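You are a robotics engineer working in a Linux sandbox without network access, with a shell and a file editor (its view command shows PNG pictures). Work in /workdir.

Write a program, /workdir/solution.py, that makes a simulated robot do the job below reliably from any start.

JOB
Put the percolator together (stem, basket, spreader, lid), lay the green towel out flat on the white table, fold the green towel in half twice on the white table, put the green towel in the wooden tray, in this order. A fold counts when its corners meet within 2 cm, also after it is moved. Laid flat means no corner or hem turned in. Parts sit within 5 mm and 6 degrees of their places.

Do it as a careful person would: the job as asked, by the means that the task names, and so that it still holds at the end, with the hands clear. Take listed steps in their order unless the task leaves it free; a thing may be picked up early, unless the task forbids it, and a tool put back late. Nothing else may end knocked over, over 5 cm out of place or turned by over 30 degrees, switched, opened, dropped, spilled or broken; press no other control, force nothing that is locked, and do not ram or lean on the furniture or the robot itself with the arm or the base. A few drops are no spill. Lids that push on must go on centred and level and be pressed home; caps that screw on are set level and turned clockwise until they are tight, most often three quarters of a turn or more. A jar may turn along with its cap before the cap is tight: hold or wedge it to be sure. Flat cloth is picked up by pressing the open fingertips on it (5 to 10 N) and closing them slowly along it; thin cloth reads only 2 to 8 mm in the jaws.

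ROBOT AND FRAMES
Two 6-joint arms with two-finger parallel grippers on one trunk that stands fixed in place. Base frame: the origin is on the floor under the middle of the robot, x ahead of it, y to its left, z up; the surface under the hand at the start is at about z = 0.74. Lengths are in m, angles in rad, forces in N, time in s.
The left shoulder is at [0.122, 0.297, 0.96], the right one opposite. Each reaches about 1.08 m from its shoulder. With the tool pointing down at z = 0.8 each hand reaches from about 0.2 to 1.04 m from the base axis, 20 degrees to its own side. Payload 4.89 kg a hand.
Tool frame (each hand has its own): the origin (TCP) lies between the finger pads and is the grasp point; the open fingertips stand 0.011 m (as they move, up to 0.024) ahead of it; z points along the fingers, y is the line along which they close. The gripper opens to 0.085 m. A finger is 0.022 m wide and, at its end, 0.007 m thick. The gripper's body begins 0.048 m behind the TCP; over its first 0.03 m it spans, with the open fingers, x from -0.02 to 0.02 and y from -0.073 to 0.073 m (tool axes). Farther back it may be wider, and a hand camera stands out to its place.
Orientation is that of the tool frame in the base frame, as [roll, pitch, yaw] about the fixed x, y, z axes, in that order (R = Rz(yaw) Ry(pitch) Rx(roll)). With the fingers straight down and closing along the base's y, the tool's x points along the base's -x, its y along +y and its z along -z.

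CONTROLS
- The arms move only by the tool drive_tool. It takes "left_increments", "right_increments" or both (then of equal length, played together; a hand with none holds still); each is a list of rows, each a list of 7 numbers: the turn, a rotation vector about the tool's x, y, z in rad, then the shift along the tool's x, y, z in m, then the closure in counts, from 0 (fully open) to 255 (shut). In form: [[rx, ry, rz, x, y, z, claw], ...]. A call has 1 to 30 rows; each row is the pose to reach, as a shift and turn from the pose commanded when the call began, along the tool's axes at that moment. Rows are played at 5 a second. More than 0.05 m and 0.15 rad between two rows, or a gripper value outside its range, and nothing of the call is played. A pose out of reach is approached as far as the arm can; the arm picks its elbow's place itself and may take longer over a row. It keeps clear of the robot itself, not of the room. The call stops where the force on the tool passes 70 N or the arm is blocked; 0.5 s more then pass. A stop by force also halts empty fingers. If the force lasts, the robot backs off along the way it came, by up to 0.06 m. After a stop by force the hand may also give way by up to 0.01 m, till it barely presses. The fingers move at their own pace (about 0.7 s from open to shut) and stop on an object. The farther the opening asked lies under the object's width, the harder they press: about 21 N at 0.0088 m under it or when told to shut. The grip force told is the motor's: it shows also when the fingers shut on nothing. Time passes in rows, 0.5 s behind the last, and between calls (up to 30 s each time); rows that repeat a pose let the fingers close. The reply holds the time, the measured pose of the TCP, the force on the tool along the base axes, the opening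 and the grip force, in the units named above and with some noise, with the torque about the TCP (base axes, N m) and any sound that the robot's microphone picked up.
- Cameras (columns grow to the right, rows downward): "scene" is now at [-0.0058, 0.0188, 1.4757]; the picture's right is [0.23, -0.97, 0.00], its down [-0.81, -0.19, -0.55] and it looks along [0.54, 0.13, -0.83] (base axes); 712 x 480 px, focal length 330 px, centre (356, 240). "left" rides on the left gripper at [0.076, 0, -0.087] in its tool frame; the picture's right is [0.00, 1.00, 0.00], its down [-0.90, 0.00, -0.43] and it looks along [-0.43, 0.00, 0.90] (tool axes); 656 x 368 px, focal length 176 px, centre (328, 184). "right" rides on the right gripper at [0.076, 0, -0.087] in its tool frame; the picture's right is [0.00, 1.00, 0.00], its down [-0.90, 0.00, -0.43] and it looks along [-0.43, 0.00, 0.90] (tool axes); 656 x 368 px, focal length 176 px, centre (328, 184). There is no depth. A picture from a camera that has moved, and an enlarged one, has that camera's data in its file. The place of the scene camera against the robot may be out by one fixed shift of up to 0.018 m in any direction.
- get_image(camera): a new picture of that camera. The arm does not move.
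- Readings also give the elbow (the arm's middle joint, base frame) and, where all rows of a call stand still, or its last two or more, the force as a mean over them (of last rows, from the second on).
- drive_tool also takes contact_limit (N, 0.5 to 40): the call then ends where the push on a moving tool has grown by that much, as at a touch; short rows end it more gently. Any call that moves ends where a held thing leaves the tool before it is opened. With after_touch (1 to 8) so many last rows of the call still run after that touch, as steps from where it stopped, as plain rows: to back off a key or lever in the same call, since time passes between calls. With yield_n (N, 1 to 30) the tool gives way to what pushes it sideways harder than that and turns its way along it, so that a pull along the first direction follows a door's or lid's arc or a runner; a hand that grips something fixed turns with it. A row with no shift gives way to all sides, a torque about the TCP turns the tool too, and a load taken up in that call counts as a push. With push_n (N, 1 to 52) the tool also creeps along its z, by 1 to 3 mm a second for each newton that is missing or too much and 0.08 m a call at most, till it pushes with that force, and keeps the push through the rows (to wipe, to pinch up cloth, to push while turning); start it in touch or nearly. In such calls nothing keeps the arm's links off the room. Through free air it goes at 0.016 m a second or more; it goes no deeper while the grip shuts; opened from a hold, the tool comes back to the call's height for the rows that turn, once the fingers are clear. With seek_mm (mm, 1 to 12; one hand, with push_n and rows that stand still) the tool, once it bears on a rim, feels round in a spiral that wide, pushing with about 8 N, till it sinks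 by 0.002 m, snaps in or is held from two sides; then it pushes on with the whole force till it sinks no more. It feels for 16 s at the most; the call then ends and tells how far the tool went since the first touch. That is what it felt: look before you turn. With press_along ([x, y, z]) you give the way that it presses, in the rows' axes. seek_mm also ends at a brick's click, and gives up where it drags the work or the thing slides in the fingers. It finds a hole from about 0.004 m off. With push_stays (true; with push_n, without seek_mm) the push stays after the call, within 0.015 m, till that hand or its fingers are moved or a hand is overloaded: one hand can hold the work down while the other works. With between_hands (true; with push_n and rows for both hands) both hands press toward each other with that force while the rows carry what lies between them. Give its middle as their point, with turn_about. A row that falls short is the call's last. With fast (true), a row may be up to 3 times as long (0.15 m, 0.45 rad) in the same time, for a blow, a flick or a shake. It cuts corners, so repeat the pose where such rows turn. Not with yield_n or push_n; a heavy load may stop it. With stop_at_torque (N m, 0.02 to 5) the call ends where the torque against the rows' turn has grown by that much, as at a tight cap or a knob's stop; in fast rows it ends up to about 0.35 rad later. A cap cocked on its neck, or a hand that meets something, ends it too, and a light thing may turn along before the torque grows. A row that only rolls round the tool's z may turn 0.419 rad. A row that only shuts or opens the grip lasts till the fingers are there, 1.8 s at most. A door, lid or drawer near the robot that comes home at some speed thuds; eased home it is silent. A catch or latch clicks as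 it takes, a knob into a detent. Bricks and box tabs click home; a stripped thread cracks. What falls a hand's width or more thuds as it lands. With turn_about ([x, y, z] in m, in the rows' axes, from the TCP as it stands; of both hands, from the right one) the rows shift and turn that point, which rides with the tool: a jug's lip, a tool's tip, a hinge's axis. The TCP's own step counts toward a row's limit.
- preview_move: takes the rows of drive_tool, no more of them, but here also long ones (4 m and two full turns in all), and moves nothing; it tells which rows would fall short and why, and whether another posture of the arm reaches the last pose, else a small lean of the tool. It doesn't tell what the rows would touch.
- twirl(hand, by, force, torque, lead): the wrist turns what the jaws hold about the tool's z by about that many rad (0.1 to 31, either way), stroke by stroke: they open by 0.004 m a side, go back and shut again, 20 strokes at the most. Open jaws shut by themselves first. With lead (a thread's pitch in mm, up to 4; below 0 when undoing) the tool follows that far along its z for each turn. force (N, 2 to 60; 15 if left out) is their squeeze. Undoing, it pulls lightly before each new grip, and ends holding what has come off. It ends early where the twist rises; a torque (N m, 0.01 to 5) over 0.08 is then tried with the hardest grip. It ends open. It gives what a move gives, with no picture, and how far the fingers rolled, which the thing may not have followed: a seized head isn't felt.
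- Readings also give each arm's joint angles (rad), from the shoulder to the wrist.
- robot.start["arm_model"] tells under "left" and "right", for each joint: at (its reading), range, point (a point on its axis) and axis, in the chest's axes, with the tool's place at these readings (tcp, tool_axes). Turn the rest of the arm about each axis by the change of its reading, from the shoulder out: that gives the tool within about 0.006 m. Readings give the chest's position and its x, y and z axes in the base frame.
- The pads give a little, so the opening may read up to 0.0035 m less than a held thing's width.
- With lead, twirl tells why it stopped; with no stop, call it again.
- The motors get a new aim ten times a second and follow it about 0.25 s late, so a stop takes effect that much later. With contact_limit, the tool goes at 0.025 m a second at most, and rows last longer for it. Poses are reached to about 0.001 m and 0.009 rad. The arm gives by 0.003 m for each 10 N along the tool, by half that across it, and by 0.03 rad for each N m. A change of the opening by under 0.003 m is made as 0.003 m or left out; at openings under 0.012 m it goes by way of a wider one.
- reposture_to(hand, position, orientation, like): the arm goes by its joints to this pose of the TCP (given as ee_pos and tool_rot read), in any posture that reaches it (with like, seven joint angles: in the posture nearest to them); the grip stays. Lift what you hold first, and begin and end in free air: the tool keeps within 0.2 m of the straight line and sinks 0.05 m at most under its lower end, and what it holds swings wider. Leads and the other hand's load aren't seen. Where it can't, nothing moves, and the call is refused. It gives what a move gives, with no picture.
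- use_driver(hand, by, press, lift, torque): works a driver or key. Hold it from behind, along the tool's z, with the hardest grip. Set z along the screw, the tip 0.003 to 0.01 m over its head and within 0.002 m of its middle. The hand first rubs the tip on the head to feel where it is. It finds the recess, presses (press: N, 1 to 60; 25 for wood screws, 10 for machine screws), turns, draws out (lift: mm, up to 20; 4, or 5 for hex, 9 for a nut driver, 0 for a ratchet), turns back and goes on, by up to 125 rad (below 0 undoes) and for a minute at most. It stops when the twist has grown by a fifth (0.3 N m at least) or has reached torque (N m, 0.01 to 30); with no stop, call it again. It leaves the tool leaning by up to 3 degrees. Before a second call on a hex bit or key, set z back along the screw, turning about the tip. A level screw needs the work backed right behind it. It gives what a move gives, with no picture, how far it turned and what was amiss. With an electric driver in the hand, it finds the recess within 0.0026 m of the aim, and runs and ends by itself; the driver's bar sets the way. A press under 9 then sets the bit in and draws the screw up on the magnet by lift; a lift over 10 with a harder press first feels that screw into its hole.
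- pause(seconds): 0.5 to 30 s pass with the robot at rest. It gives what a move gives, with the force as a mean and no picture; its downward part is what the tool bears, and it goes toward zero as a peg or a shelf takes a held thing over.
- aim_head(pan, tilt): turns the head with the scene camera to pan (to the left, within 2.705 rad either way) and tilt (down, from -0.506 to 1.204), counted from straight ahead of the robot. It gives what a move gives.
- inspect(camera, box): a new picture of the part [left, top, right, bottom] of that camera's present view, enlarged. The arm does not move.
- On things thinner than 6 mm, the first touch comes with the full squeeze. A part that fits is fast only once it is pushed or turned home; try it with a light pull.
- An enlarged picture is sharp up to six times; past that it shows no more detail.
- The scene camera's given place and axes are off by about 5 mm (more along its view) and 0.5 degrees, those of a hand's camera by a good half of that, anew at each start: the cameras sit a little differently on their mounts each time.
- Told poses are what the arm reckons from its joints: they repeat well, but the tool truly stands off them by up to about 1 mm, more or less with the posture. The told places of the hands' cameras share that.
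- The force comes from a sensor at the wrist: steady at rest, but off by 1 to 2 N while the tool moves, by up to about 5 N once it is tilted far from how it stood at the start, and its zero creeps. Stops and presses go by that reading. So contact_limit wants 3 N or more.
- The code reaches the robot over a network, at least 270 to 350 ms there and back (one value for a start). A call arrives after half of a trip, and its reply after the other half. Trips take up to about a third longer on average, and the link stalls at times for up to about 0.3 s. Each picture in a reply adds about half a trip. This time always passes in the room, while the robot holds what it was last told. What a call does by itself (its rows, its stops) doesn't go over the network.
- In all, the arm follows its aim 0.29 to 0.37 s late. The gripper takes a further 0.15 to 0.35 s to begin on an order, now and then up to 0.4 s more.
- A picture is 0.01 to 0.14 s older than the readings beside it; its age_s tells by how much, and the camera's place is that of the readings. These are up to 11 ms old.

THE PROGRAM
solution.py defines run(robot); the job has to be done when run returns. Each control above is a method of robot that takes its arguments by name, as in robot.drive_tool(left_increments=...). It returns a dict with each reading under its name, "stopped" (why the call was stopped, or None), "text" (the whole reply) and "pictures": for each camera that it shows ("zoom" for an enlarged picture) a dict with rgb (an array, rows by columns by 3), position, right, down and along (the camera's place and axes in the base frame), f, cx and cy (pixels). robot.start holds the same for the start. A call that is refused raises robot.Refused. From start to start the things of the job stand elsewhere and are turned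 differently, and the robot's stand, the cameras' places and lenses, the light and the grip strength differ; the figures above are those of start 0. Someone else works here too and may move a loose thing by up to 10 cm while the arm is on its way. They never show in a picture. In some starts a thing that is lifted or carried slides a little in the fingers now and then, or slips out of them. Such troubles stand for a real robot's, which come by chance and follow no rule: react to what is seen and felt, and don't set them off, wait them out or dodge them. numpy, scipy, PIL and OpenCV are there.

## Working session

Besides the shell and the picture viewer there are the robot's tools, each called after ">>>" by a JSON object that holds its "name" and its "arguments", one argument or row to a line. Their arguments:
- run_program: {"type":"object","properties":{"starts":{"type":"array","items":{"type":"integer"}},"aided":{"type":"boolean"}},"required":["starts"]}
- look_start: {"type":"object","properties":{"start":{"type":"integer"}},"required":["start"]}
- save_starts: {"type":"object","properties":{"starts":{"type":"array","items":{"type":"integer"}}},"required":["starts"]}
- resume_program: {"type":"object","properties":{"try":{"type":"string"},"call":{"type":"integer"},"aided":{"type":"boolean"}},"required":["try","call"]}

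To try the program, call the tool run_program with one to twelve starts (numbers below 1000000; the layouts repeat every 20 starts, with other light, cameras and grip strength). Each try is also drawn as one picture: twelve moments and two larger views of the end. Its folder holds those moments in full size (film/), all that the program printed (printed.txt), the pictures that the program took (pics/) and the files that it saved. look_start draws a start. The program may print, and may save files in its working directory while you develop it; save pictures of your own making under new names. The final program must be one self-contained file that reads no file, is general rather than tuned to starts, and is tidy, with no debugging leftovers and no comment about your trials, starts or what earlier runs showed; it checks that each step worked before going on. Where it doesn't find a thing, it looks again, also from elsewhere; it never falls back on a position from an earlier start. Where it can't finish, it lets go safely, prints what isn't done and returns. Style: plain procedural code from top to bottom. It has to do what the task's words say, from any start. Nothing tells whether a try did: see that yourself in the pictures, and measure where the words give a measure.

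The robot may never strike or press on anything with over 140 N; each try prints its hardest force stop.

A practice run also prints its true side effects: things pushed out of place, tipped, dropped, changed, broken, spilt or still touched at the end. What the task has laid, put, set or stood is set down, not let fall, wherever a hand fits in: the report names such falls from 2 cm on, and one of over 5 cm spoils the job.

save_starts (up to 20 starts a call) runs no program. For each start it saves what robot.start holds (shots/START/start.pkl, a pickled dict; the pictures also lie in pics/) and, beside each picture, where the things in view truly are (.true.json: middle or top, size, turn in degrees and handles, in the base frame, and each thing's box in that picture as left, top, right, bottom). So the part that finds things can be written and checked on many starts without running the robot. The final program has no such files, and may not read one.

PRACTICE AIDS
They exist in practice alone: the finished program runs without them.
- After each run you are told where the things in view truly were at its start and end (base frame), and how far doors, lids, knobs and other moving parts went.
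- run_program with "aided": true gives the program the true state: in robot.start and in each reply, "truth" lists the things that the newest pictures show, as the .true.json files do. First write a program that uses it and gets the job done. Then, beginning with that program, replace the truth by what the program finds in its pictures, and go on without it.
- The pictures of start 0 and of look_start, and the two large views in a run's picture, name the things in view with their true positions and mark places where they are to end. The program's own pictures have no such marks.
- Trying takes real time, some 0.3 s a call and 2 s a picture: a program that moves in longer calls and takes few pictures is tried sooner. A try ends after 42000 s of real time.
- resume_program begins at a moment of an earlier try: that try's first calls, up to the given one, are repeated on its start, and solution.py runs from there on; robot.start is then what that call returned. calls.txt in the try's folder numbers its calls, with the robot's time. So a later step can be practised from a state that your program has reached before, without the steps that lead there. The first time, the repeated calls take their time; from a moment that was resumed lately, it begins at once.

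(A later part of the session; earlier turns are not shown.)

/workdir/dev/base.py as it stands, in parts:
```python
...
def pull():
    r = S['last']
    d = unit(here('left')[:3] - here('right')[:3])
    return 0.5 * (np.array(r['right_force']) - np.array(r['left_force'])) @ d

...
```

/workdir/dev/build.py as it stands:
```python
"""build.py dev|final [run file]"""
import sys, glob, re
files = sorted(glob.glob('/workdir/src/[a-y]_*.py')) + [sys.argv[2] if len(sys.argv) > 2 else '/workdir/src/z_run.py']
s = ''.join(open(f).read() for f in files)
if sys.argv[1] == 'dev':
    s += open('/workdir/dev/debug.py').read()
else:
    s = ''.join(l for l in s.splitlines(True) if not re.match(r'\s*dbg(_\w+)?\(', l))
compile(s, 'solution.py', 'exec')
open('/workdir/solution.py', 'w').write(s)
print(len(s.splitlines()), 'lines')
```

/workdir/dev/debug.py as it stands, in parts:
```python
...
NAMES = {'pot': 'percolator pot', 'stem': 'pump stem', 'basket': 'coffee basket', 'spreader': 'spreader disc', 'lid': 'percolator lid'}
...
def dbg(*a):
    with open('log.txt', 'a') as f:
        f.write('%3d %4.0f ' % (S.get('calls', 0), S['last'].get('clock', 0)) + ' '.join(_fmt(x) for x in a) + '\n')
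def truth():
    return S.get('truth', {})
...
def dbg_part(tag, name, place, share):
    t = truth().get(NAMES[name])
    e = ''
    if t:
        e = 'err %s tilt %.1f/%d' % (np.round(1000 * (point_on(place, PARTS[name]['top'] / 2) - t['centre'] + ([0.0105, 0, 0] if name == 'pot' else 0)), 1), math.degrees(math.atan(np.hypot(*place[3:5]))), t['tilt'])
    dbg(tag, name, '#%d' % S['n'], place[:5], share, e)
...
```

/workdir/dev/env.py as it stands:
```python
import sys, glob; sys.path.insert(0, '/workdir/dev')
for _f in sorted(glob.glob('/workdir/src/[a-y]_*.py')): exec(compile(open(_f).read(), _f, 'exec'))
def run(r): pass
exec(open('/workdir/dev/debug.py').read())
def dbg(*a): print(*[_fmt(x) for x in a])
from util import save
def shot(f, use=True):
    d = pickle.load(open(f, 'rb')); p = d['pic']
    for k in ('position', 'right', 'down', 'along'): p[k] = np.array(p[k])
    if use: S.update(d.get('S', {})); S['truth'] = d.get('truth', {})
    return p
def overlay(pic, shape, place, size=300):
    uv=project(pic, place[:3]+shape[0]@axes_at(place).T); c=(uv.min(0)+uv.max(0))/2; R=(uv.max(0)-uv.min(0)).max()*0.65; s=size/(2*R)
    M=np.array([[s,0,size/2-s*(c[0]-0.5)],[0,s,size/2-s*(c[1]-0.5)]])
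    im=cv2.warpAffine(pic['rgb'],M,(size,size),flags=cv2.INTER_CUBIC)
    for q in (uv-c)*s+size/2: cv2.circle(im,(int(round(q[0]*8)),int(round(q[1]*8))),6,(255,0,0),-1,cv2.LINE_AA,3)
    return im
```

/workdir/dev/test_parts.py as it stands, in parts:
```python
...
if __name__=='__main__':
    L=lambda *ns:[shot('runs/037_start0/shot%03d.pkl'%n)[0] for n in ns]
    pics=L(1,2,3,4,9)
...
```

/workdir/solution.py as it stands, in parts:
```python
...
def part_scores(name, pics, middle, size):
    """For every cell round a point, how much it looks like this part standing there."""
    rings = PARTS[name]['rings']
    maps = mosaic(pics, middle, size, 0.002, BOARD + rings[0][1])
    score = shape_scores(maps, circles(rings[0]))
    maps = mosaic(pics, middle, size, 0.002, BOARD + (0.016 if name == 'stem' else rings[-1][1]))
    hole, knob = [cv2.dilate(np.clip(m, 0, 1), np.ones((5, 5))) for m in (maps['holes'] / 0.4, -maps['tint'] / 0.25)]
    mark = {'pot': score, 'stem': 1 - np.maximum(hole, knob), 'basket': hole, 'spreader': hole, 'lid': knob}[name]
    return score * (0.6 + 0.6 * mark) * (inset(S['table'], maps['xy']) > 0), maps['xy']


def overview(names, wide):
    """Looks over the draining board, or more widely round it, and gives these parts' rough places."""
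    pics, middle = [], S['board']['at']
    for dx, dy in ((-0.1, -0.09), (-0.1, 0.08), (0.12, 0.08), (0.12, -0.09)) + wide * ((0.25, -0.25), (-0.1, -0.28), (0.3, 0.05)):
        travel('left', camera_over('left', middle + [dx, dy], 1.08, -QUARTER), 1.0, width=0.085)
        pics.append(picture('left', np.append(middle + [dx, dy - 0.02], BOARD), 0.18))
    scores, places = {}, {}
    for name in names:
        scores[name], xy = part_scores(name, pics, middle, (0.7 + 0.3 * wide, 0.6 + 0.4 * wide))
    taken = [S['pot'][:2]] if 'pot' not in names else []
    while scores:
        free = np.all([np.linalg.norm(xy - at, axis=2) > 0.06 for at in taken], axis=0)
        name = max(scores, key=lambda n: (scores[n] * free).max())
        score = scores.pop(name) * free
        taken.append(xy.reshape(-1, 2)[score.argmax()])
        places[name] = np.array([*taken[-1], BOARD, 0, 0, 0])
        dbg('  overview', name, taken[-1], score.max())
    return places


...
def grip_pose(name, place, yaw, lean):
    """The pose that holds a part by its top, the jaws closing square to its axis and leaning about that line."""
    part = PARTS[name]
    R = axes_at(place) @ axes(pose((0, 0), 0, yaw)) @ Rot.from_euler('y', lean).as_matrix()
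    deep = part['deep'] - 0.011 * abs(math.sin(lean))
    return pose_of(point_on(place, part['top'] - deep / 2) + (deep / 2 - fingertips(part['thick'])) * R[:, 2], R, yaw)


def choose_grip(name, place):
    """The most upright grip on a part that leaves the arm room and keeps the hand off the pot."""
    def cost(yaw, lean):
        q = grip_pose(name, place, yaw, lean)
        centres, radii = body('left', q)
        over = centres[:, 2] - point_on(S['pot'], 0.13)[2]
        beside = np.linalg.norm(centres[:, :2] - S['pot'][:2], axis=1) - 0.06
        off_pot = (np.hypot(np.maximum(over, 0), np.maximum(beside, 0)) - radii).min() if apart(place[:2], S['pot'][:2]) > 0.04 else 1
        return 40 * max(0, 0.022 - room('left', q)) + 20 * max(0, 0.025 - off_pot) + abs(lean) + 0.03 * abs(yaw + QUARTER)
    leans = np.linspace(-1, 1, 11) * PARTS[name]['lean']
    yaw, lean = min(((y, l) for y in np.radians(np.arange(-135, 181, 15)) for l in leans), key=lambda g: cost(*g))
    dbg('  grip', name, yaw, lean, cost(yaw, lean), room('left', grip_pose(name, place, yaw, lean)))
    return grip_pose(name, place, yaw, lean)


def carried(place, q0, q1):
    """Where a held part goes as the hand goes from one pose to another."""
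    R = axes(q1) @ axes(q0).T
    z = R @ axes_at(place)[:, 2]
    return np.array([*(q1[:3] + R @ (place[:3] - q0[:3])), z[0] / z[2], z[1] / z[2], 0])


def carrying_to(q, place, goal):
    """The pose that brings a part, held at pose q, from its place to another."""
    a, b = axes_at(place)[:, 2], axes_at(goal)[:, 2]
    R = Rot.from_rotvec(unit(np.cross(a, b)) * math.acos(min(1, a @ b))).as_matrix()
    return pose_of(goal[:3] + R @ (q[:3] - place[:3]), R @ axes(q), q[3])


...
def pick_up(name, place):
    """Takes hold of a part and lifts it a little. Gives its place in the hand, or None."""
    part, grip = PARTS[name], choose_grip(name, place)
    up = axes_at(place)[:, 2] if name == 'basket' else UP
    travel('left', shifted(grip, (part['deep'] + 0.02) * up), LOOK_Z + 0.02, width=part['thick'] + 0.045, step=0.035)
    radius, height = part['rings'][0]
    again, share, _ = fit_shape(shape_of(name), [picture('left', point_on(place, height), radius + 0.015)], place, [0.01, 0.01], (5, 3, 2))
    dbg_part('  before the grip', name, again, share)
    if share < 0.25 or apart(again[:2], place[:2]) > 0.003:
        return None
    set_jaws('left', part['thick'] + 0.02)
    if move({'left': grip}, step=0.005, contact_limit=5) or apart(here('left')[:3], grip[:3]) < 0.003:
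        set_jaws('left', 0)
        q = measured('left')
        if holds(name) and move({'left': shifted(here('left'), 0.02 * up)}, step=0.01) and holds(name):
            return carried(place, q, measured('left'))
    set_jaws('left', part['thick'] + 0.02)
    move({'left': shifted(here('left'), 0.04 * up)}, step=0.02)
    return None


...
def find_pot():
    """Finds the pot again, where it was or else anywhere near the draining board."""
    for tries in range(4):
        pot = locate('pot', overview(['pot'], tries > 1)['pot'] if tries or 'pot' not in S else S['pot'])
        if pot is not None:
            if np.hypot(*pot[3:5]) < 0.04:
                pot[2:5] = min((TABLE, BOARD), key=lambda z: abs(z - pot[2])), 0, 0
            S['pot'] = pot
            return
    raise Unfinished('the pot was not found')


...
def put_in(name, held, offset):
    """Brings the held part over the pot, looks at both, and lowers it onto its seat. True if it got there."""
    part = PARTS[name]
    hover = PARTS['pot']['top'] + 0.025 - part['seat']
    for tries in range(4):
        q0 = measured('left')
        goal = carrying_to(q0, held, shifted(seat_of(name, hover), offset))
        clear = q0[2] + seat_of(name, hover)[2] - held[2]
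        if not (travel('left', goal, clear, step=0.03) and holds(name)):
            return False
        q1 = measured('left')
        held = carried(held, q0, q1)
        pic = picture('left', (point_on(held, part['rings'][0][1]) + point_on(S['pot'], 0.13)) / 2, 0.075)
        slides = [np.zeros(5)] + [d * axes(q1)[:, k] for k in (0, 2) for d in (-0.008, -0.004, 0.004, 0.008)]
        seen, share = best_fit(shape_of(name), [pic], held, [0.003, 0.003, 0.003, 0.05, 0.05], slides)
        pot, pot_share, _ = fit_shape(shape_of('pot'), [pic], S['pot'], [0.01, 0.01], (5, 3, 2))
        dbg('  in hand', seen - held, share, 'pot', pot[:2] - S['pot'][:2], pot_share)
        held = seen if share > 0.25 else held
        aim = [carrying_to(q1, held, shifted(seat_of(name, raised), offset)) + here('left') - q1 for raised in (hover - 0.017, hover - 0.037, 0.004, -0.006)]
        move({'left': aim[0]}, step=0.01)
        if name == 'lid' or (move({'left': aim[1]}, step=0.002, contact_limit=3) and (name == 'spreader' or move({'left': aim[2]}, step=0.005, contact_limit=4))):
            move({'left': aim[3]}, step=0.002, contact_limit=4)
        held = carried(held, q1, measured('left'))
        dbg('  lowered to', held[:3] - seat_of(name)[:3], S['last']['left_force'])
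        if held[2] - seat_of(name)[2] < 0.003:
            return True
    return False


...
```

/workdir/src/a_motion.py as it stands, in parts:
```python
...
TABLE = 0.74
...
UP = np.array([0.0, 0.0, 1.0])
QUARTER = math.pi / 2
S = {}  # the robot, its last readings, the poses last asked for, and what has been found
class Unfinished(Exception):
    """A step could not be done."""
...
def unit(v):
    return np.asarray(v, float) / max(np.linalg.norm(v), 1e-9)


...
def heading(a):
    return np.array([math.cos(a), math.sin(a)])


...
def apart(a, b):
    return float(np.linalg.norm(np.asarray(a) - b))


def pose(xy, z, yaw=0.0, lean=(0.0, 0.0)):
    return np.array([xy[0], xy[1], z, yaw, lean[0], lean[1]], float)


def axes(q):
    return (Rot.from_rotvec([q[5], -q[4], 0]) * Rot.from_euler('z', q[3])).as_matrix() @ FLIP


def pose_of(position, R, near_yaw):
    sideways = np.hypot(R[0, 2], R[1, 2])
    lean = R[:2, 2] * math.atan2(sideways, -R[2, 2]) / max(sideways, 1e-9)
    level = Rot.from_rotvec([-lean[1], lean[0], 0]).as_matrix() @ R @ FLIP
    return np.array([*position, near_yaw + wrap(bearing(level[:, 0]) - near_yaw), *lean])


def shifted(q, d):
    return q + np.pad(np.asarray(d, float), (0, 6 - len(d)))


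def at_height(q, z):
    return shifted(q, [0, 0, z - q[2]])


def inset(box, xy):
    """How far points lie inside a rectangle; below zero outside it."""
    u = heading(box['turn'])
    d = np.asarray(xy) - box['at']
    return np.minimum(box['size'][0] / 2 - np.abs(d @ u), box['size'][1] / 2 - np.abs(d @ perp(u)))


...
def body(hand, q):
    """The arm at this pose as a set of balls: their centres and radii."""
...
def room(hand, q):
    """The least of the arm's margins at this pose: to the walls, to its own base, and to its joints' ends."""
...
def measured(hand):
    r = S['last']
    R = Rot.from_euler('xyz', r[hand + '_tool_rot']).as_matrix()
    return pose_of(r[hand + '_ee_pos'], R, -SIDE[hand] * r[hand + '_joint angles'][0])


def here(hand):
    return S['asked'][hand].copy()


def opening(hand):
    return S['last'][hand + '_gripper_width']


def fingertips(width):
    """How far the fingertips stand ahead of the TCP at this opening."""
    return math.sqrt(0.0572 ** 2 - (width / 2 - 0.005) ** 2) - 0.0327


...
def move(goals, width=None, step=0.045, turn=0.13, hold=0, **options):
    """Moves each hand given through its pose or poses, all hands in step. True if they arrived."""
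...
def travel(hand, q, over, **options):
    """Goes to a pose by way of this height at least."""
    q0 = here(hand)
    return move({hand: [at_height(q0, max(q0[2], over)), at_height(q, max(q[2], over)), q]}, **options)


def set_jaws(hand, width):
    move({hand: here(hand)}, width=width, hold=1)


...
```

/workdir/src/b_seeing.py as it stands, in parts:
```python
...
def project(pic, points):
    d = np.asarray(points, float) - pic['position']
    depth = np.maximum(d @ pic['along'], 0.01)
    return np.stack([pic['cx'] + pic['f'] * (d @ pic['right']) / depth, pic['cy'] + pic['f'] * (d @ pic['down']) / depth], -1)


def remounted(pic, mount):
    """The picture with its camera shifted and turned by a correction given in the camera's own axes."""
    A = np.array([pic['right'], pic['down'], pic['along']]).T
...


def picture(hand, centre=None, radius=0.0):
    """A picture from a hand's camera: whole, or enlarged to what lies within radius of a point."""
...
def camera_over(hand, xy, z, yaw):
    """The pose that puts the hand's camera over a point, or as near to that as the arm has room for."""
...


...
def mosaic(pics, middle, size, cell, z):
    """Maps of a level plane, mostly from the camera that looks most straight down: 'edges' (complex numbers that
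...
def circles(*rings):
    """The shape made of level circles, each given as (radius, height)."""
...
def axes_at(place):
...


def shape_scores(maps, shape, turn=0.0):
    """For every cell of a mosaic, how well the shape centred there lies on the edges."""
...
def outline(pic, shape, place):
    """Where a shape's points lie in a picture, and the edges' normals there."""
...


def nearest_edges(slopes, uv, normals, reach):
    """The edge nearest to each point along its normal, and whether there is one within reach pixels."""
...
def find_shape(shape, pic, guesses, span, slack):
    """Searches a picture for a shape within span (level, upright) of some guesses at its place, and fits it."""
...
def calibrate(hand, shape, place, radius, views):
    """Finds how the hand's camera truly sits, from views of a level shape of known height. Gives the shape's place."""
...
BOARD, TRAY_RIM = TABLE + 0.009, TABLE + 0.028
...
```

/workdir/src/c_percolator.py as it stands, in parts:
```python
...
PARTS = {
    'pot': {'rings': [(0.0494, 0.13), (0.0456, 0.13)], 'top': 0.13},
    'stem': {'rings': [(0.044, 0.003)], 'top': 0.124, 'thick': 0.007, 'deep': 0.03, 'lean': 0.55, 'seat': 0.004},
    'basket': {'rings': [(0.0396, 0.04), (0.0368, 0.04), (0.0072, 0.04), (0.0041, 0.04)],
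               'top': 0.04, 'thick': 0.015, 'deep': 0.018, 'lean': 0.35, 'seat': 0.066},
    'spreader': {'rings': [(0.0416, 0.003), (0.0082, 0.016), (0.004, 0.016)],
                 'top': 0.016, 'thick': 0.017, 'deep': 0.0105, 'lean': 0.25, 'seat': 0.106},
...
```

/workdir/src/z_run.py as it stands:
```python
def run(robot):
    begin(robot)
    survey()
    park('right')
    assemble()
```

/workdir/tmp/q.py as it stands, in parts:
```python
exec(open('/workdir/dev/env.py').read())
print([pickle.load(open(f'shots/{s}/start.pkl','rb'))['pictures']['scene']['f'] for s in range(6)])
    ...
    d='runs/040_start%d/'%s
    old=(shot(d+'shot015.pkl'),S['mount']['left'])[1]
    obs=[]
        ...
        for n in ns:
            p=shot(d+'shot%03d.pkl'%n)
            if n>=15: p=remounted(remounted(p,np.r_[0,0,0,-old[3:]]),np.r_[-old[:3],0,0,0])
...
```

```bash
cd /workdir; cat > dev/dims.py <<'E'
exec(open('/workdir/dev/env.py').read())
R={'pot':[(0.0509,0.13),(0.047,0.13)],'stem':[(0.0452,0.003)],'basket':[(0.0408,0.04),(0.038,0.04),(0.0074,0.04),(0.0042,0.04)],
   'spreader':[(0.0428,0.003),(0.0085,0.016),(0.0041,0.016)],'lid':[(0.0518,0.008),(0.0127,0.031)]}
data=[(0,'runs/037_start0/',{'pot':(1,2,3,4,9),'stem':(5,6),'basket':(10,11),'spreader':(15,16),'lid':(20,21)},99),
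      (0,'runs/040_start0/',{'pot':range(7,15),'basket':(25,26,27),'stem':(15,16,17)},15),
      (18,'runs/040_start18/',{'pot':range(7,15),'basket':(25,26,27),'stem':(15,16,17)},15),
      (6,'runs/040_start6/',{'pot':range(7,15),'basket':(25,26,27),'stem':(15,16,17)},15)]
obs=[]; objs={}
for s,d,parts,first in data:
    old=(shot(d+'shot015.pkl'),S.get('mount',{}).get('left'))[1]
    for name,ns in parts.items():
        for n in ns:
            p=shot(d+'shot%03d.pkl'%n)
            if n>=first: p=remounted(remounted(p,np.r_[0,0,0,-old[3:]]),np.r_[-old[:3],0,0,0])
            t=truth()[NAMES[name]]; g=np.array([*t['centre'][:2],BOARD,0,0,0]); g[0]-=0.0112*(name=='pot')
            if t['tilt']>3:
                sl=math.tan(math.radians(t['tilt']))*(-1 if name=='lid' else 1); g[4]=sl; g[1]-=sl*PARTS[name]['top']/2; g[2]-=0.002
            f,sh=find_shape(circles(*R[name]),p,[g],(0.014,0.015),[0.01,0.01,0.01,0.02,0.02])
            tone=np.log(cv2.GaussianBlur(p['rgb'].astype(np.float32),(0,0),0.9)+40); sl=[cv2.Sobel(tone,cv2.CV_32F,dx,1-dx,scale=1/8) for dx in (1,0)]
            objs.setdefault((s,name),(g,t['tilt']>3))
            for k,ring in enumerate(R[name]):
                uv,nn=outline(p,circles(ring),f); e,ok=nearest_edges(sl,uv,nn,2)
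                if sh>0.5: obs.append((s,name,k,p,circles(ring)[0][ok],e[ok],nn[ok]))
starts=[0,18,6]; keys=list(objs); rings=[(n,k) for n in R for k in range(len(R[n]))]
def split(x): return x[:18].reshape(3,6),x[18:18+5*len(keys)].reshape(-1,5),x[18+5*len(keys):].reshape(-1,2)
def miss(x):
    M,O,D=split(x); out=[]
    for s,name,k,p,pts,e,nn in obs:
        g,tl=objs[s,name]; pl=shifted(g,O[keys.index((s,name))]*([1,1,1,1,1] if tl else [1,1,0,0,0])); dr,dh=D[rings.index((name,k))]
        sc=1+dr/R[name][k][0]; dh*=name!='pot'
        out.append(((project(remounted(p,M[starts.index(s)]),pl[:3]+(pts*[sc,sc,1]+[0,0,dh])@axes_at(pl).T)-e)*nn).sum(1))
    return np.concatenate(out+[x*100])
b=least_squares(miss,np.zeros(18+5*len(keys)+2*len(rings)),x_scale=1e-3,loss='soft_l1',f_scale=0.7,max_nfev=15)
M,O,D=split(b.x); print(M); print('median px',np.median(abs(b.fun)))
for k,o in zip(keys,O): print(k,o*1000)
for (n,k),d in zip(rings,D): print(n,np.array(R[n][k])+d)
E
python3 dev/dims.py
```

```text
[[ 0.0013  0.0014 -0.0079  0.0023  0.0003 -0.006 ]
 [ 0.0024  0.0012  0.0048 -0.0024  0.0027 -0.0031]
 [ 0.      0.0017  0.0057 -0.0024  0.0001  0.0044]]
median px 0.322481558671612
(0, 'pot') [ 0.3055  0.3416  0.     -0.      0.    ]
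(0, 'stem') [ 0.0813  0.248   0.     -0.     -0.    ]
(0, 'basket') [ 0.0299  0.3317  0.      0.     -0.    ]
(0, 'spreader') [0.1741 0.3123 0.     0.     0.    ]
(0, 'lid') [-0.197   0.2506  0.4593 -0.2396 -0.0836]
(18, 'pot') [-0.5764  0.5549 -0.      0.      0.    ]
(18, 'basket') [-0.9901  0.7684 -0.     -0.      0.    ]
(18, 'stem') [-1.3206  0.2517  1.3036  0.0136 -0.019 ]
(6, 'pot') [ 0.7299  0.7286 -0.     -0.      0.    ]
(6, 'basket') [-0.3743  0.0885 -0.3276  0.1539 -0.0401]
(6, 'stem') [-0.7978  0.74   -0.     -0.     -0.    ]
pot [0.0508 0.13  ]
pot [0.047 0.13 ]
stem [0.0451 0.0024]
basket [0.0409 0.0399]
basket [0.0379 0.0402]
basket [0.0074 0.0402]
basket [0.0044 0.0403]
spreader [0.0427 0.0027]
spreader [0.0085 0.0153]
spreader [0.0041 0.0166]
lid [0.0517 0.008 ]
lid [0.0125 0.0314]
```

```bash
cd /workdir; cat > src/c_percolator.py <<'E'
# ---------------------------------------------------------------- the percolator
# rings: the circular edges. top: the height of the rod, tube, hub or knob that the part is held by; thick: its
# diameter; deep: how far the fingers reach down it; lean: how far they may lean; seat: its base over the pot's.

PARTS = {
    'pot': {'rings': [(0.0508, 0.13), (0.047, 0.13)], 'top': 0.13},
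    'stem': {'rings': [(0.0451, 0.0024)], 'top': 0.124, 'thick': 0.007, 'deep': 0.03, 'lean': 0.55, 'seat': 0.004},
    'basket': {'rings': [(0.0409, 0.04), (0.0379, 0.04), (0.0074, 0.04), (0.0044, 0.04)],
               'top': 0.04, 'thick': 0.015, 'deep': 0.018, 'lean': 0.35, 'seat': 0.066},
    'spreader': {'rings': [(0.0427, 0.0027), (0.0085, 0.016), (0.0042, 0.016)],
                 'top': 0.016, 'thick': 0.017, 'deep': 0.0105, 'lean': 0.25, 'seat': 0.106},
    'lid': {'rings': [(0.0517, 0.008), (0.0125, 0.0314)], 'top': 0.037, 'thick': 0.026, 'deep': 0.014, 'lean': 0.35, 'seat': 0.123},
}
ORDER = ('stem', 'basket', 'spreader', 'lid')
ROD_RINGS = [(0.009, 0.0616), (0.0035, 0.123), (0.0025, 0.124)]
LOOSE = [0.01, 0.01, 0.01, 0.1, 0.1]
OVER_POT = 0.95


def shape_of(name):
    return circles(*PARTS[name]['rings'])


def point_on(place, height):
    return place[:3] + height * axes_at(place)[:, 2]


def seat_of(name, raised=0.0):
    return np.array([*point_on(S['pot'], PARTS[name]['seat'] + raised), *S['pot'][3:]])


def tipped(place, pivot, turn):
    """A place turned about a point by a rotation vector."""
    R = Rot.from_rotvec(turn).as_matrix()
    z = R @ axes_at(place)[:, 2]
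    return np.array([*(pivot + R @ (place[:3] - pivot)), z[0] / z[2], z[1] / z[2], 0])


def carried(place, q0, q1):
    """Where a held part goes as the hand goes from one pose to another."""
    return shifted(tipped(place, q0[:3], Rot.from_matrix(axes(q1) @ axes(q0).T).as_rotvec()), q1[:3] - q0[:3])


def carrying_to(q, place, goal):
    """The pose that brings a part, held at pose q, from its place to another."""
    a, b = axes_at(place)[:, 2], axes_at(goal)[:, 2]
    R = Rot.from_rotvec(unit(np.cross(a, b)) * math.acos(min(1, a @ b))).as_matrix()
    return pose_of(goal[:3] + R @ (q[:3] - place[:3]), R @ axes(q), q[3])


def part_scores(name, pics, middle, size):
    """For every cell round a point, how much it looks like this part standing there."""
    rings = PARTS[name]['rings']
    score = shape_scores(mosaic(pics, middle, size, 0.002, BOARD + rings[0][1]), circles(rings[0]))
    maps = mosaic(pics, middle, size, 0.002, BOARD + (0.016 if name == 'stem' else rings[-1][1]))
    hole, knob = [cv2.dilate(np.clip(m, 0, 1), np.ones((5, 5))) for m in (maps['holes'] / 0.4, -maps['tint'] / 0.25)]
    mark = {'pot': score, 'stem': 1 - np.maximum(hole, knob), 'basket': hole, 'spreader': hole, 'lid': knob}[name]
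    return score * (0.6 + 0.6 * mark) * (inset(S['table'], maps['xy']) > 0), maps['xy']


def overview(names, wide=False):
    """Looks over the draining board, or more widely round it, and notes these parts' rough places."""
    pics, middle, scores = [], S['board']['at'], {}
    for offset in ((-0.1, -0.09), (-0.1, 0.08), (0.12, 0.08), (0.12, -0.09)) + wide * ((0.3, 0.0), (0.2, -0.27), (-0.05, -0.27)):
        travel('left', camera_over('left', middle + offset, 1.08, -QUARTER), 1.08)
        pics.append(picture('left', np.append(middle + offset - [0, 0.02], BOARD), 0.18))
    for name in names:
        scores[name], xy = part_scores(name, pics, middle, (1.0, 1.0) if wide else (0.7, 0.6))
    free = np.ones(xy.shape[:2]) if 'pot' in names else np.linalg.norm(xy - S['pot'][:2], axis=2) > 0.06
    while scores:
        name = max(scores, key=lambda n: (scores[n] * free).max())
        score = scores.pop(name) * free
        S[name] = np.array([*xy.reshape(-1, 2)[score.argmax()], BOARD, 0, 0, 0])
        free = free * (np.linalg.norm(xy - S[name][:2], axis=2) > 0.06)
        dbg('  overview', name, S[name][:2], score.max())


def look_aslant(point, radius, side):
    """A picture of a point from above and a little from the robot's side (-1) or the far side (1)."""
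    z = max(S['over'], point[2] + 0.06)
    travel('left', camera_over('left', point[:2] + [0.38 * side * (z + 0.087 - point[2]), 0], z, -QUARTER), z)
    return picture('left', point, radius)


def locate(name, guess, rise=0.005):
    """The exact place of a part that stands near a guess, once two views agree on it; else None."""
    (radius, height), last = PARTS[name]['rings'][0], None
    for tries, side in enumerate((1, -1, 0.7, -0.7)):
        centre = point_on(guess, height)
        guesses = [guess] + [tipped(guess, centre, 0.17 * np.append(heading(k * QUARTER), 0)) for k in range(4)]
        place, share = find_shape(shape_of(name), look_aslant(centre, radius + 0.035, side), guesses, (0.022, rise), LOOSE)
        dbg_part('  seen', name, place, share)
        if share < 0.45:
            if tries and last is None:
                break
        elif last is not None and apart(point_on(place, height), point_on(last, height)) < 0.003 and apart(place[3:], last[3:]) < 0.06:
            return (place + last) / 2
        else:
            guess = last = place
    return None


def find_part(name, others=()):
    """Finds a part where it last was, or else anywhere near the draining board."""
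    for tries in range(3):
        if tries:
            overview([name, *others], wide=tries > 1)
        place = locate(name, S[name])
        if place is not None:
            if np.hypot(*place[3:5]) < 0.035:
                place = np.array([*point_on(place, PARTS[name]['rings'][0][1])[:2], place[2], 0, 0, 0])
            S[name] = place
            return
    raise Unfinished(f'the {name} was not found standing on the table')


def seated(name):
    """How far beside the pot's axis a part sits, if it does sit on its seat; else None."""
    rings = ROD_RINGS if name == 'stem' else PARTS[name]['rings']
    for side in (1, -1):
        pic = look_aslant(point_on(S['pot'], 0.125), 0.07, side * 0.7)
        pot, pot_share = find_shape(shape_of('pot'), pic, [S['pot']], (0.004, 0), [0.01, 0.01])
        place, share = find_shape(circles(*rings), pic, [seat_of(name)], (0.004, 0.003), [0.003] * 2 + ([0.0005] if name == 'stem' else [0.003, 0.03, 0.03]))
        offset = place[:3] - seat_of(name)[:3] - (pot - S['pot'])[:3] * (name != 'lid')
        dbg_part('  seated', name, place, share)
        dbg('    offset', offset, 'pot', pot[:2] - S['pot'][:2], pot_share)
        if share > 0.4 and (name == 'lid' or pot_share > 0.45) and np.linalg.norm(offset) < 0.004 and apart(place[3:5], S['pot'][3:5]) < 0.07:
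            return offset * [1, 1, 0]
    return None


def grip_pose(name, place, yaw, lean):
    """The pose that holds a part by its top, the jaws closing square to its axis and leaning about that line."""
    part = PARTS[name]
    R = axes_at(place) @ axes(pose((0, 0), 0, yaw)) @ Rot.from_euler('y', lean).as_matrix()
    deep = part['deep'] - 0.011 * abs(math.sin(lean))
    return pose_of(point_on(place, part['top'] - deep / 2) + (deep / 2 - fingertips(part['thick'])) * R[:, 2], R, yaw)


def choose_grip(name):
    """The most upright grip on a part that leaves the arm room and keeps the hand off the pot."""
    def cost(yaw, lean):
        q = grip_pose(name, S[name], yaw, lean)
        centres, radii = body('left', q)
        over = centres[:, 2] - point_on(S['pot'], 0.13)[2]
        beside = np.linalg.norm(centres[:, :2] - S['pot'][:2], axis=1) - 0.06
        off_pot = (np.hypot(np.maximum(over, 0), np.maximum(beside, 0)) - radii).min()
        crowded = max(0, 0.025 - off_pot) * (apart(S[name][:2], S['pot'][:2]) > 0.04)
        return 40 * max(0, 0.022 - room('left', q)) + 20 * crowded + abs(lean) + 0.03 * abs(yaw + QUARTER)
    leans = np.linspace(-1, 1, 11) * PARTS[name]['lean']
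    yaw, lean = min(((yaw, lean) for yaw in np.radians(np.arange(-135, 181, 15)) for lean in leans), key=lambda g: cost(*g))
    dbg('  grip', name, yaw, lean, cost(yaw, lean), room('left', grip_pose(name, S[name], yaw, lean)))
    return grip_pose(name, S[name], yaw, lean)


def holds(name):
    return abs(opening('left') - PARTS[name]['thick']) < 0.005


def let_go(name, up=UP):
    set_jaws('left', PARTS[name]['thick'] + 0.014)
    move({'left': shifted(here('left'), (PARTS[name]['deep'] + 0.025) * up)}, step=0.02)
    S['over'] = OVER_POT
    move({'left': at_height(here('left'), max(here('left')[2], OVER_POT))}, width=0.085)


def pick_up(name):
    """Takes hold of a part and lifts it a little. Gives its place in the hand, or None."""
    part, place, grip = PARTS[name], S[name], choose_grip(name)
    up = axes_at(place)[:, 2] if name == 'basket' else UP
    travel('left', shifted(grip, (part['deep'] + 0.02) * up), OVER_POT + 0.01, step=0.035)
    radius, height = part['rings'][0]
    again, share = find_shape(shape_of(name), picture('left', point_on(place, height), radius + 0.015), [place], (0.005, 0), [0.01, 0.01])
    dbg_part('  before the grip', name, again, share)
    if share > 0.3 and apart(again[:2], place[:2]) < 0.003:
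        set_jaws('left', part['thick'] + 0.02)
        if move({'left': grip}, step=0.005, contact_limit=5) or apart(here('left')[:3], grip[:3]) < 0.003:
            set_jaws('left', 0)
            q = measured('left')
            if holds(name) and move({'left': shifted(here('left'), 0.02 * up)}, step=0.01) and holds(name):
                S['over'] = max(OVER_POT, point_on(S['pot'], 0.16)[2] + q[2] - place[2])
                return carried(place, q, measured('left'))
    let_go(name, up)
    return None


def put_in(name, held, offset):
    """Brings the held part over the pot, looks at both, and lowers it onto its seat.
    Gives whether it got there, and where the part now is."""
    part, q = PARTS[name], measured('left')
    hover = PARTS['pot']['top'] + 0.025 - part['seat']
    for tries in range(6):
        travel('left', carrying_to(q, held, shifted(seat_of(name, hover), offset)), S['over'], step=0.03)
        held, q = carried(held, q, measured('left')), measured('left')
        if not holds(name):
            break
        pic = picture('left', (point_on(held, part['rings'][0][1]) + point_on(S['pot'], 0.13)) / 2, 0.075)
        pivot, hinge = point_on(held, part['top'] - part['deep'] / 2), axes(q)[:, 1]
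        seen, share = find_shape(shape_of(name), pic, [tipped(held, pivot, a * hinge) for a in np.arange(-3, 4) * 0.1], (0.008, 0.008), LOOSE)
        pot, pot_share = find_shape(shape_of('pot'), pic, [S['pot']], (0.004, 0), [0.01, 0.01])
        dbg('  in hand #%d' % S['n'], seen - held, share, 'pot', pot[:2] - S['pot'][:2], pot_share)
        if share < 0.3:
            break
        held, slid = seen, apart(seen[:3], held[:3]) > 0.004 or apart(seen[3:], held[3:]) > 0.06
        if pot_share < 0.2 or apart(pot[:2], S['pot'][:2]) > 0.002:
            find_part('pot')
            continue
        if slid:
            continue
        feel = 0.0012 * np.append(heading(2.4 * tries), 0) * (tries > 1)
        aims = [carrying_to(q, held, shifted(seat_of(name, raised), offset + feel)) + here('left') - q for raised in (hover - 0.017, hover - 0.037, 0.005, -0.006)]
        move({'left': aims[0]}, step=0.01)
        if name in ('spreader', 'lid') or (move({'left': aims[1]}, step=0.002, contact_limit=3) and move({'left': aims[2]}, step=0.005, contact_limit=3)):
            move({'left': aims[3]}, step=0.002, contact_limit=4)
        held, q = carried(held, q, measured('left')), measured('left')
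        dbg('  lowered to', held[:3] - seat_of(name)[:3], S['last']['left_force'])
        if held[2] - seat_of(name)[2] < 0.003:
            return True, held
    return False, held


def put_back(name, held):
    """Sets a held part down where it was taken from."""
    goal = carrying_to(measured('left'), held, S[name])
    travel('left', shifted(goal, 0.03 * UP), S['over'], step=0.03)
    move({'left': shifted(goal, -0.005 * UP)}, step=0.003, contact_limit=4)


def fit_in(name, offset):
    """Puts one part on its seat, and gives how far beside the pot's axis it then sits."""
    later = ORDER[ORDER.index(name) + 1:]
    crooked = None
    for _ in range(6):
        if crooked is None:
            find_part(name, later)
        else:
            S[name], crooked = crooked, None
        held = pick_up(name)
        if held is None:
            continue
        home, held = put_in(name, held, offset)
        if not home and holds(name):
            put_back(name, held)
        let_go(name)
        find_part('pot') if not home else None
        sits = seated(name)
        if sits is not None:
            return sits
        if home and name != 'stem':
            crooked = locate(name, seat_of(name, 0.02), rise=0.025)
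    raise Unfinished(f'the {name} is not on its seat')


def assemble():
    S['over'] = OVER_POT
    views = [((0.04, 0.0), 0.95, -QUARTER), ((-0.07, 0.0), 0.96, 0), ((0.0, -0.11), 1.06, 0), ((0.0, -0.07), 0.96, QUARTER),
             ((0.08, 0.0), 1.02, 2 * QUARTER), ((0.0, 0.09), 1.0, 2 * QUARTER)]
    for tries in range(3):
        overview(['pot', *ORDER], wide=tries > 0)
        S['pot'][2] = BOARD if inset(S['board'], S['pot'][:2]) > 0 else TABLE
        pot = calibrate('left', shape_of('pot'), S['pot'], 0.075, views)
        if pot is not None:
            break
    else:
        raise Unfinished('the pot was not found')
    S['pot'], offset = pot * [1, 1, 1, 0, 0, 0], np.zeros(3)
    for name in ORDER:
        offset = fit_in(name, offset * (name != 'lid'))
        dbg('DONE', name)


E
python3 dev/build.py dev
```

```text
780 lines
```

>>> {"name": "run_program", "arguments": {
  "starts": [0,18,6],
  "aided": true
}}

```text
start 0: the program ran to its end; ended at 272 s after 145 calls; force stops 0; side effects: none; picture: runs/041_start0/film.png
truly, at the start (base frame, m): pump stem middle [0.611, 0.65, 0.811], turned 152.0 degrees; coffee basket middle [0.445, 0.648, 0.769], turned 88.0 degrees; spreader disc middle [0.333, 0.6, 0.757], turned -102.0 degrees; percolator lid middle [0.339, 0.403, 0.765], turned -118.0 degrees; green towel middle [0.541, 0.255, 0.757], its own corners [[0.518, 0.381, 0.741], [0.453, 0.284, 0.741], [0.621, 0.194, 0.741], [0.587, 0.373, 0.741]], 31% lying open; white table top [0.675, 0.145, 0.74], turned -90.0 degrees; linen tray top [0.554, -0.25, 0.745], turned -73.0 degrees; percolator pot middle [0.546, 0.485, 0.814], turned -90.0 degrees; draining board middle [0.475, 0.545, 0.744], turned -90.0 degrees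; wooden tray middle [0.554, -0.25, 0.754], turned -73.0 degrees
truly, at the end (base frame, m): pump stem middle [0.534, 0.485, 0.815], turned 156.0 degrees; coffee basket middle [0.534, 0.485, 0.833], turned 88.0 degrees; spreader disc middle [0.534, 0.485, 0.861], turned -102.0 degrees; percolator lid middle [0.276, 0.324, 0.758], turned -171.0 degrees; green towel middle [0.541, 0.255, 0.757], its own corners [[0.518, 0.381, 0.741], [0.453, 0.284, 0.741], [0.621, 0.194, 0.741], [0.587, 0.373, 0.741]], 31% lying open; white table top [0.675, 0.145, 0.74], turned -90.0 degrees; linen tray top [0.554, -0.25, 0.745], turned -73.0 degrees; percolator pot middle [0.546, 0.485, 0.814], turned -90.0 degrees; draining board middle [0.475, 0.545, 0.744], turned -90.0 degrees; wooden tray middle [0.554, -0.25, 0.754], turned -73.0 degrees

start 18: the program ran to its end; ended at 196 s after 107 calls; force stops 0; side effects: none; picture: runs/041_start18/film.png
truly, at the start (base frame, m): pump stem middle [0.687, 0.534, 0.809], turned 48.0 degrees; coffee basket middle [0.543, 0.45, 0.769], turned 179.0 degrees; spreader disc middle [0.424, 0.511, 0.757], turned -7.0 degrees; percolator lid middle [0.395, 0.353, 0.767], turned 2.0 degrees; green towel middle [0.591, 0.105, 0.757], its own corners [[0.568, 0.231, 0.741], [0.503, 0.134, 0.741], [0.671, 0.044, 0.741], [0.637, 0.223, 0.741]], 31% lying open; white table top [0.725, -0.005, 0.74], turned -90.0 degrees; linen tray top [0.627, -0.396, 0.745], turned -75.0 degrees; percolator pot middle [0.596, 0.335, 0.814], turned -90.0 degrees; draining board middle [0.525, 0.395, 0.744], turned -90.0 degrees; wooden tray middle [0.627, -0.396, 0.754], turned -75.0 degrees
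truly, at the end (base frame, m): pump stem middle [0.584, 0.337, 0.815], turned 49.0 degrees; coffee basket middle [0.584, 0.337, 0.833], turned 180.0 degrees; spreader disc middle [0.584, 0.337, 0.861], turned -1.0 degrees; percolator lid middle [0.586, 0.335, 0.89], turned 2.0 degrees; green towel middle [0.591, 0.105, 0.757], its own corners [[0.568, 0.231, 0.741], [0.503, 0.134, 0.741], [0.671, 0.044, 0.741], [0.637, 0.223, 0.741]], 31% lying open; white table top [0.725, -0.005, 0.74], turned -90.0 degrees; linen tray top [0.627, -0.396, 0.745], turned -75.0 degrees; percolator pot middle [0.596, 0.335, 0.814], turned -90.0 degrees; draining board middle [0.525, 0.395, 0.744], turned -90.0 degrees; wooden tray middle [0.627, -0.396, 0.754], turned -75.0 degrees

start 6: the program ran to its end; ended at 215 s after 109 calls; force stops 0; side effects: none; picture: runs/041_start6/film.png
truly, at the start (base frame, m): pump stem middle [0.697, 0.618, 0.811], turned -133.0 degrees; coffee basket middle [0.531, 0.682, 0.767], turned 149.0 degrees; spreader disc middle [0.408, 0.672, 0.757], turned -102.0 degrees; percolator lid middle [0.372, 0.437, 0.765], turned -134.0 degrees; green towel middle [0.591, 0.255, 0.757], its own corners [[0.567, 0.382, 0.741], [0.503, 0.284, 0.741], [0.671, 0.194, 0.741], [0.637, 0.373, 0.741]], 31% lying open; white table top [0.725, 0.145, 0.74], turned -90.0 degrees; linen tray top [0.528, -0.253, 0.745], turned -115.0 degrees; percolator pot middle [0.595, 0.485, 0.814], turned -90.0 degrees; draining board middle [0.525, 0.545, 0.744], turned -90.0 degrees; wooden tray middle [0.528, -0.253, 0.754], turned -115.0 degrees
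truly, at the end (base frame, m): pump stem middle [0.584, 0.484, 0.815], turned -133.0 degrees; coffee basket middle [0.583, 0.484, 0.833], turned 148.0 degrees; spreader disc middle [0.583, 0.484, 0.861], turned -101.0 degrees; percolator lid middle [0.584, 0.486, 0.89], turned -134.0 degrees; green towel middle [0.591, 0.255, 0.757], its own corners [[0.567, 0.382, 0.741], [0.503, 0.284, 0.741], [0.671, 0.194, 0.741], [0.637, 0.373, 0.741]], 31% lying open; white table top [0.725, 0.145, 0.74], turned -90.0 degrees; linen tray top [0.528, -0.253, 0.745], turned -115.0 degrees; percolator pot middle [0.595, 0.485, 0.814], turned -90.0 degrees; draining board middle [0.525, 0.545, 0.744], turned -90.0 degrees; wooden tray middle [0.528, -0.253, 0.754], turned -115.0 degrees
```

```bash
cd /workdir; for d in runs/041_start0 runs/041_start18; do echo == $d; grep -v 'overview\|view \[\|survey' $d/log.txt | sed 's/(left hand).*//' | cut -c1-150 | head -50; done
```

```text
== runs/041_start0
 24   41 calibrated left [ 0.0006  0.0038  0.      0.      0.     -0.0008  0.0016  0.0018 -0.0078  0.0042 -0.0009 -0.0053] 0.335
 27   51   seen stem #13 [ 0.6115  0.6505  0.7496  0.0031 -0.0005] 0.852 err [0.7 0.5 0.6] tilt 0.2/0
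 29   54   seen stem #14 [ 0.6106  0.6505  0.7492  0.0047 -0.0076] 0.943 err [-0.1 -0.   0.2] tilt 0.5/0
 29   54   grip stem -1.571 0.000 0.064 0.020
 31   58   before the grip stem #15 [0.6112 0.6504 0.7494 0.     0.    ] 0.932 err [0.2 0.4 0.4] tilt 0.0/0
 37   70   in hand #16 [ 0.0003 -0.0002 -0.0015  0.0058  0.0156  0.    ] 0.818 pot [0.0001 0.0002] 0.463
 41   83   stopped: stopped in row 6 
 41   83   lowered to [ 0.0002  0.0006 -0.0007] (0.000 0.200 -0.100)
 46   90   seated stem #17 [0.5361 0.4847 0.7584 0.     0.    ] 0.535 err [1.1 0.7 5.4] tilt 0.0/0
 46   90     offset [ 0.0009 -0.0008  0.0054] pot [0.0001 0.0001] 0.926
 48   92   seated stem #18 [0.5347 0.4844 0.7529 0.     0.    ] 0.451 err [-0.3  0.4 -0.1] tilt 0.0/0
 48   92     offset [-0.0008 -0.0008 -0.0001] pot [ 0.0004 -0.0002] 0.963
 48   92 DONE stem
 50   95   seen basket #19 [ 0.445   0.6487  0.749  -0.0037 -0.0054] 0.918 err [-0.   0.6  0. ] tilt 0.4/0
 52   98   seen basket #20 [0.4448 0.6483 0.7493 0.0072 0.    ] 0.894 err [-0.   0.3  0.3] tilt 0.4/0
 52   98   grip basket -1.571 0.000 0.000 0.034
 54  102   before the grip basket #21 [0.4452 0.6483 0.7492 0.     0.    ] 0.681 err [0.2 0.3 0.2] tilt 0.0/0
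 60  114   in hand #22 [ 0.0007 -0.0002 -0.0001 -0.003  -0.0003  0.    ] 0.604 pot [ 0.0002 -0.0004] 0.484
 64  125   stopped: stopped in row 6 
 64  125   lowered to [-0.0006 -0.     -0.0021] (0.400 0.200 1.600)
 69  132   seated basket #23 [0.5337 0.4852 0.8127 0.0138 0.011 ] 0.754 err [-0.   0.4 -0.3] tilt 1.0/0
 69  132     offset [-0.0014 -0.0002 -0.0023] pot [ 0. -0.] 0.888
 69  132 DONE basket
 71  135   seen spreader #24 [ 0.3333  0.6004  0.7494 -0.0063  0.0035] 0.956 err [0.3 0.5 0.4] tilt 0.4/0
 73  138   seen spreader #25 [0.3331 0.6002 0.749  0.0016 0.0083] 0.978 err [0.1 0.3 0. ] tilt 0.5/0
 73  138   grip spreader -1.571 0.000 0.000 0.052
 75  142   before the grip spreader #26 [0.3333 0.6003 0.7492 0.     0.    ] 0.637 err [0.3 0.3 0.2] tilt 0.0/0
 81  154   in hand #27 [-0.      0.0005  0.0012 -0.0009  0.0008  0.    ] 0.674 pot [ 0.0001 -0.0003] 0.426
 83  161   stopped: stopped in row 19 
 83  161   lowered to [-0.0014  0.0005 -0.0005] (0.400 0.000 1.200)
 88  168   seated spreader #28 [ 0.5341  0.485   0.8532  0.0051 -0.0206] 0.793 err [ 0.2 -0.1  0.2] tilt 1.2/0
 88  168     offset [-0.0013 -0.0002 -0.0018] pot [ 0.0003 -0.    ] 0.835
 88  168 DONE spreader
 90  170   seen lid #29 [ 0.3391  0.4062  0.7478 -0.0097 -0.1433] 0.896 err [-0.1  0.5  1.1] tilt 8.2/8
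 92  173   seen lid #30 [ 0.339   0.4061  0.7474 -0.0123 -0.1492] 0.888 err [-0.3  0.3  0.7] tilt 8.5/8
 92  173   grip lid -0.524 0.070 0.101 0.024
 94  178   before the grip lid #31 [ 0.3391  0.4059  0.7476 -0.011  -0.1463] 0.881 err [-0.1  0.2  0.9] tilt 8.3/8
100  190   in hand #32 [ 0.0003 -0.0004 -0.0002  0.0093 -0.0009  0.    ] 0.687 pot [0.0002 0.0001] 0.176
102  194   seen pot #33 [0.535  0.4855 0.7491 0.0012 0.0002] 0.824 err [-0.4  0.5  0.1] tilt 0.1/0
104  197   seen pot #34 [ 0.5349  0.4857  0.7493  0.0018 -0.0044] 0.920 err [-0.4  0.4  0.3] tilt 0.3/0
106  201   in hand #35 [-0.0003  0.0002  0.0003 -0.0012  0.0047  0.    ] 0.716 pot [-0.0001  0.0002] 0.154
108  205   seen pot #36 [0.535  0.4852 0.7491 0.0024 0.0008] 0.856 err [-0.4  0.3  0.1] tilt 0.1/0
110  208   seen pot #37 [ 0.535   0.4852  0.7491  0.0014 -0.0007] 0.926 err [-0.4  0.1  0.1] tilt 0.1/0
112  212   in hand #38 [ 0.0005 -0.0003 -0.0004 -0.0012 -0.003   0.    ] 0.701 pot [0.0001 0.0002] 0.154
114  216   seen pot #39 [0.5351 0.4851 0.7493 0.0026 0.0025] 0.830 err [-0.3  0.2  0.3] tilt 0.2/0
116  219   seen pot #40 [ 0.535   0.4857  0.7493  0.0025 -0.0026] 0.910 err [-0.3  0.5  0.3] tilt 0.2/0
118  223   in hand #41 [-0.0002  0.0002  0.0003  0.0018  0.0017  0.    ] 0.687 pot [-0.0002  0.0001] 0.170
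120  227   seen pot #42 [0.5348 0.4852 0.7491 0.0019 0.0019] 0.840 err [-0.6  0.3  0.1] tilt 0.2/0
122  230   seen pot #43 [ 0.5351  0.4853  0.7494  0.0012 -0.0011] 0.904 err [-0.3  0.3  0.4] tilt 0.1/0
124  234   in hand #44 [-0.0001  0.0001 -0.0002 -0.0007 -0.0015  0.    ] 0.716 pot [0.     0.0003] 0.170
== runs/041_start18
 24   38 calibrated left [ 0.0027 -0.002   0.      0.      0.     -0.0045  0.0016  0.0011  0.005  -0.0022  0.006  -0.0022] 0.475
 27   49   seen stem #13 [0.6857 0.5223 0.748  0.0085 0.1892] 0.909 err [-0.8 -0.2 -0.1] tilt 10.7/11
 29   52   seen stem #14 [ 0.6862  0.5223  0.7474 -0.0039  0.191 ] 0.932 err [-1.  -0.1 -0.7] tilt 10.8/11
 29   52   grip stem -1.571 0.550 0.921 0.013
 31   55   before the grip stem #15 [0.6859 0.522  0.7477 0.0023 0.1901] 0.920 err [-0.9 -0.5 -0.4] tilt 10.8/11
 37   68   in hand #16 [-0.0009 -0.0001  0.0004  0.0076 -0.0184  0.    ] 0.648 pot [-0.0001  0.    ] 0.271
 41   80   stopped: stopped in row 5 
 41   80   lowered to [0.0001 0.0007 0.0002] (-0.400 -0.800 0.600)
 46   87   seated stem #17 [0.5853 0.3368 0.7568 0.     0.    ] 0.606 err [0.3 0.8 3.8] tilt 0.0/0
 46   87     offset [0.001  0.0011 0.0038] pot [0.     0.0002] 0.846
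 48   89   seated stem #18 [0.5836 0.3366 0.7559 0.     0.    ] 0.479 err [-1.4  0.6  2.9] tilt 0.0/0
 48   89     offset [-0.0006  0.0012  0.0029] pot [-0.     -0.0001] 0.941
 48   89 DONE stem
 50   92   seen basket #19 [ 0.5423  0.4502  0.7485 -0.009   0.0051] 0.957 err [-0.9  0.3 -0.5] tilt 0.6/0
 52   95   seen basket #20 [0.5415 0.4502 0.7493 0.0066 0.0076] 0.879 err [-1.3  0.3  0.3] tilt 0.6/0
 52   95   grip basket -1.571 0.000 0.144 0.026
 54   99   before the grip basket #21 [0.5419 0.4503 0.7489 0.     0.    ] 0.802 err [-1.1  0.3 -0.1] tilt 0.0/0
 60  111   in hand #22 [-0.0008 -0.0006  0.     -0.0054  0.0159  0.    ] 0.585 pot [0.0003 0.0001] 0.441
 64  121   stopped: stopped in row 6 
 64  121   lowered to [ 0.      0.0009 -0.0021] (-0.800 0.000 0.800)
 69  128   seated basket #23 [0.5833 0.3369 0.812  0.0149 0.0134] 0.821 err [-1.4  0.2 -1. ] tilt 1.1/0
 69  128     offset [-0.0009  0.0012 -0.003 ] pot [-0.0001  0.0002] 0.761
 69  128 DONE basket
 71  131   seen spreader #24 [ 0.4231  0.5109  0.7496 -0.0068  0.0078] 0.867 err [-0.9 -0.1  0.6] tilt 0.6/0
 73  134   seen spreader #25 [0.4223 0.511  0.7501 0.0063 0.0031] 0.837 err [-1.6  0.   1.1] tilt 0.4/0
 73  134   grip spreader -1.571 0.100 0.100 0.024
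 75  138   before the grip spreader #26 [0.4227 0.5114 0.7499 0.     0.    ] 0.726 err [-1.3  0.4  0.9] tilt 0.0/0
 81  149   in hand #27 [-0.0008 -0.0003 -0.0021  0.0005  0.0091  0.    ] 0.600 pot [0.0001 0.0001] 0.388
 83  156   stopped: stopped in row 19 
 83  156   lowered to [-0.0011  0.0012 -0.0035] (-0.800 0.000 0.800)
 88  162   seated spreader #28 [0.5827 0.3376 0.852  0.0141 0.0014] 0.763 err [-1.2  0.7 -1. ] tilt 0.8/0
 88  162     offset [-0.0014  0.0017 -0.003 ] pot [-0.0001  0.0004] 0.739
 88  162 DONE spreader
 90  165   seen lid #29 [ 0.3945  0.3531  0.7495 -0.004  -0.0009] 0.933 err [-0.6  0.1  1. ] tilt 0.2/0
 92  168   seen lid #30 [ 0.3943  0.3535  0.7494  0.0016 -0.0001] 0.925 err [-0.7  0.5  0.9] tilt 0.1/0
 92  168   grip lid -1.571 0.000 0.000 0.066
 94  172   before the grip lid #31 [0.3939 0.3529 0.7495 0.     0.    ] 0.821 err [-1.1 -0.1  1. ] tilt 0.0/0
100  184   in hand #32 [-0.0003 -0.0004  0.0001  0.0013  0.0101  0.    ] 0.649 pot [0.0002 0.0002] 0.234
102  189   stopped: stopped in row 10 
102  189   lowered to [0.0006 0.0003 0.0005] (0.000 0.100 1.200)
107  196   seated lid #33 [ 0.5846  0.3359  0.8724 -0.0026  0.0012] 0.866 err [-1.5  0.9  0.9] tilt 0.2/0
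107  196     offset [0.0003 0.0004 0.0004] pot [0.001  0.0015] 0.165
107  196 DONE lid
107  196 real time 196
```

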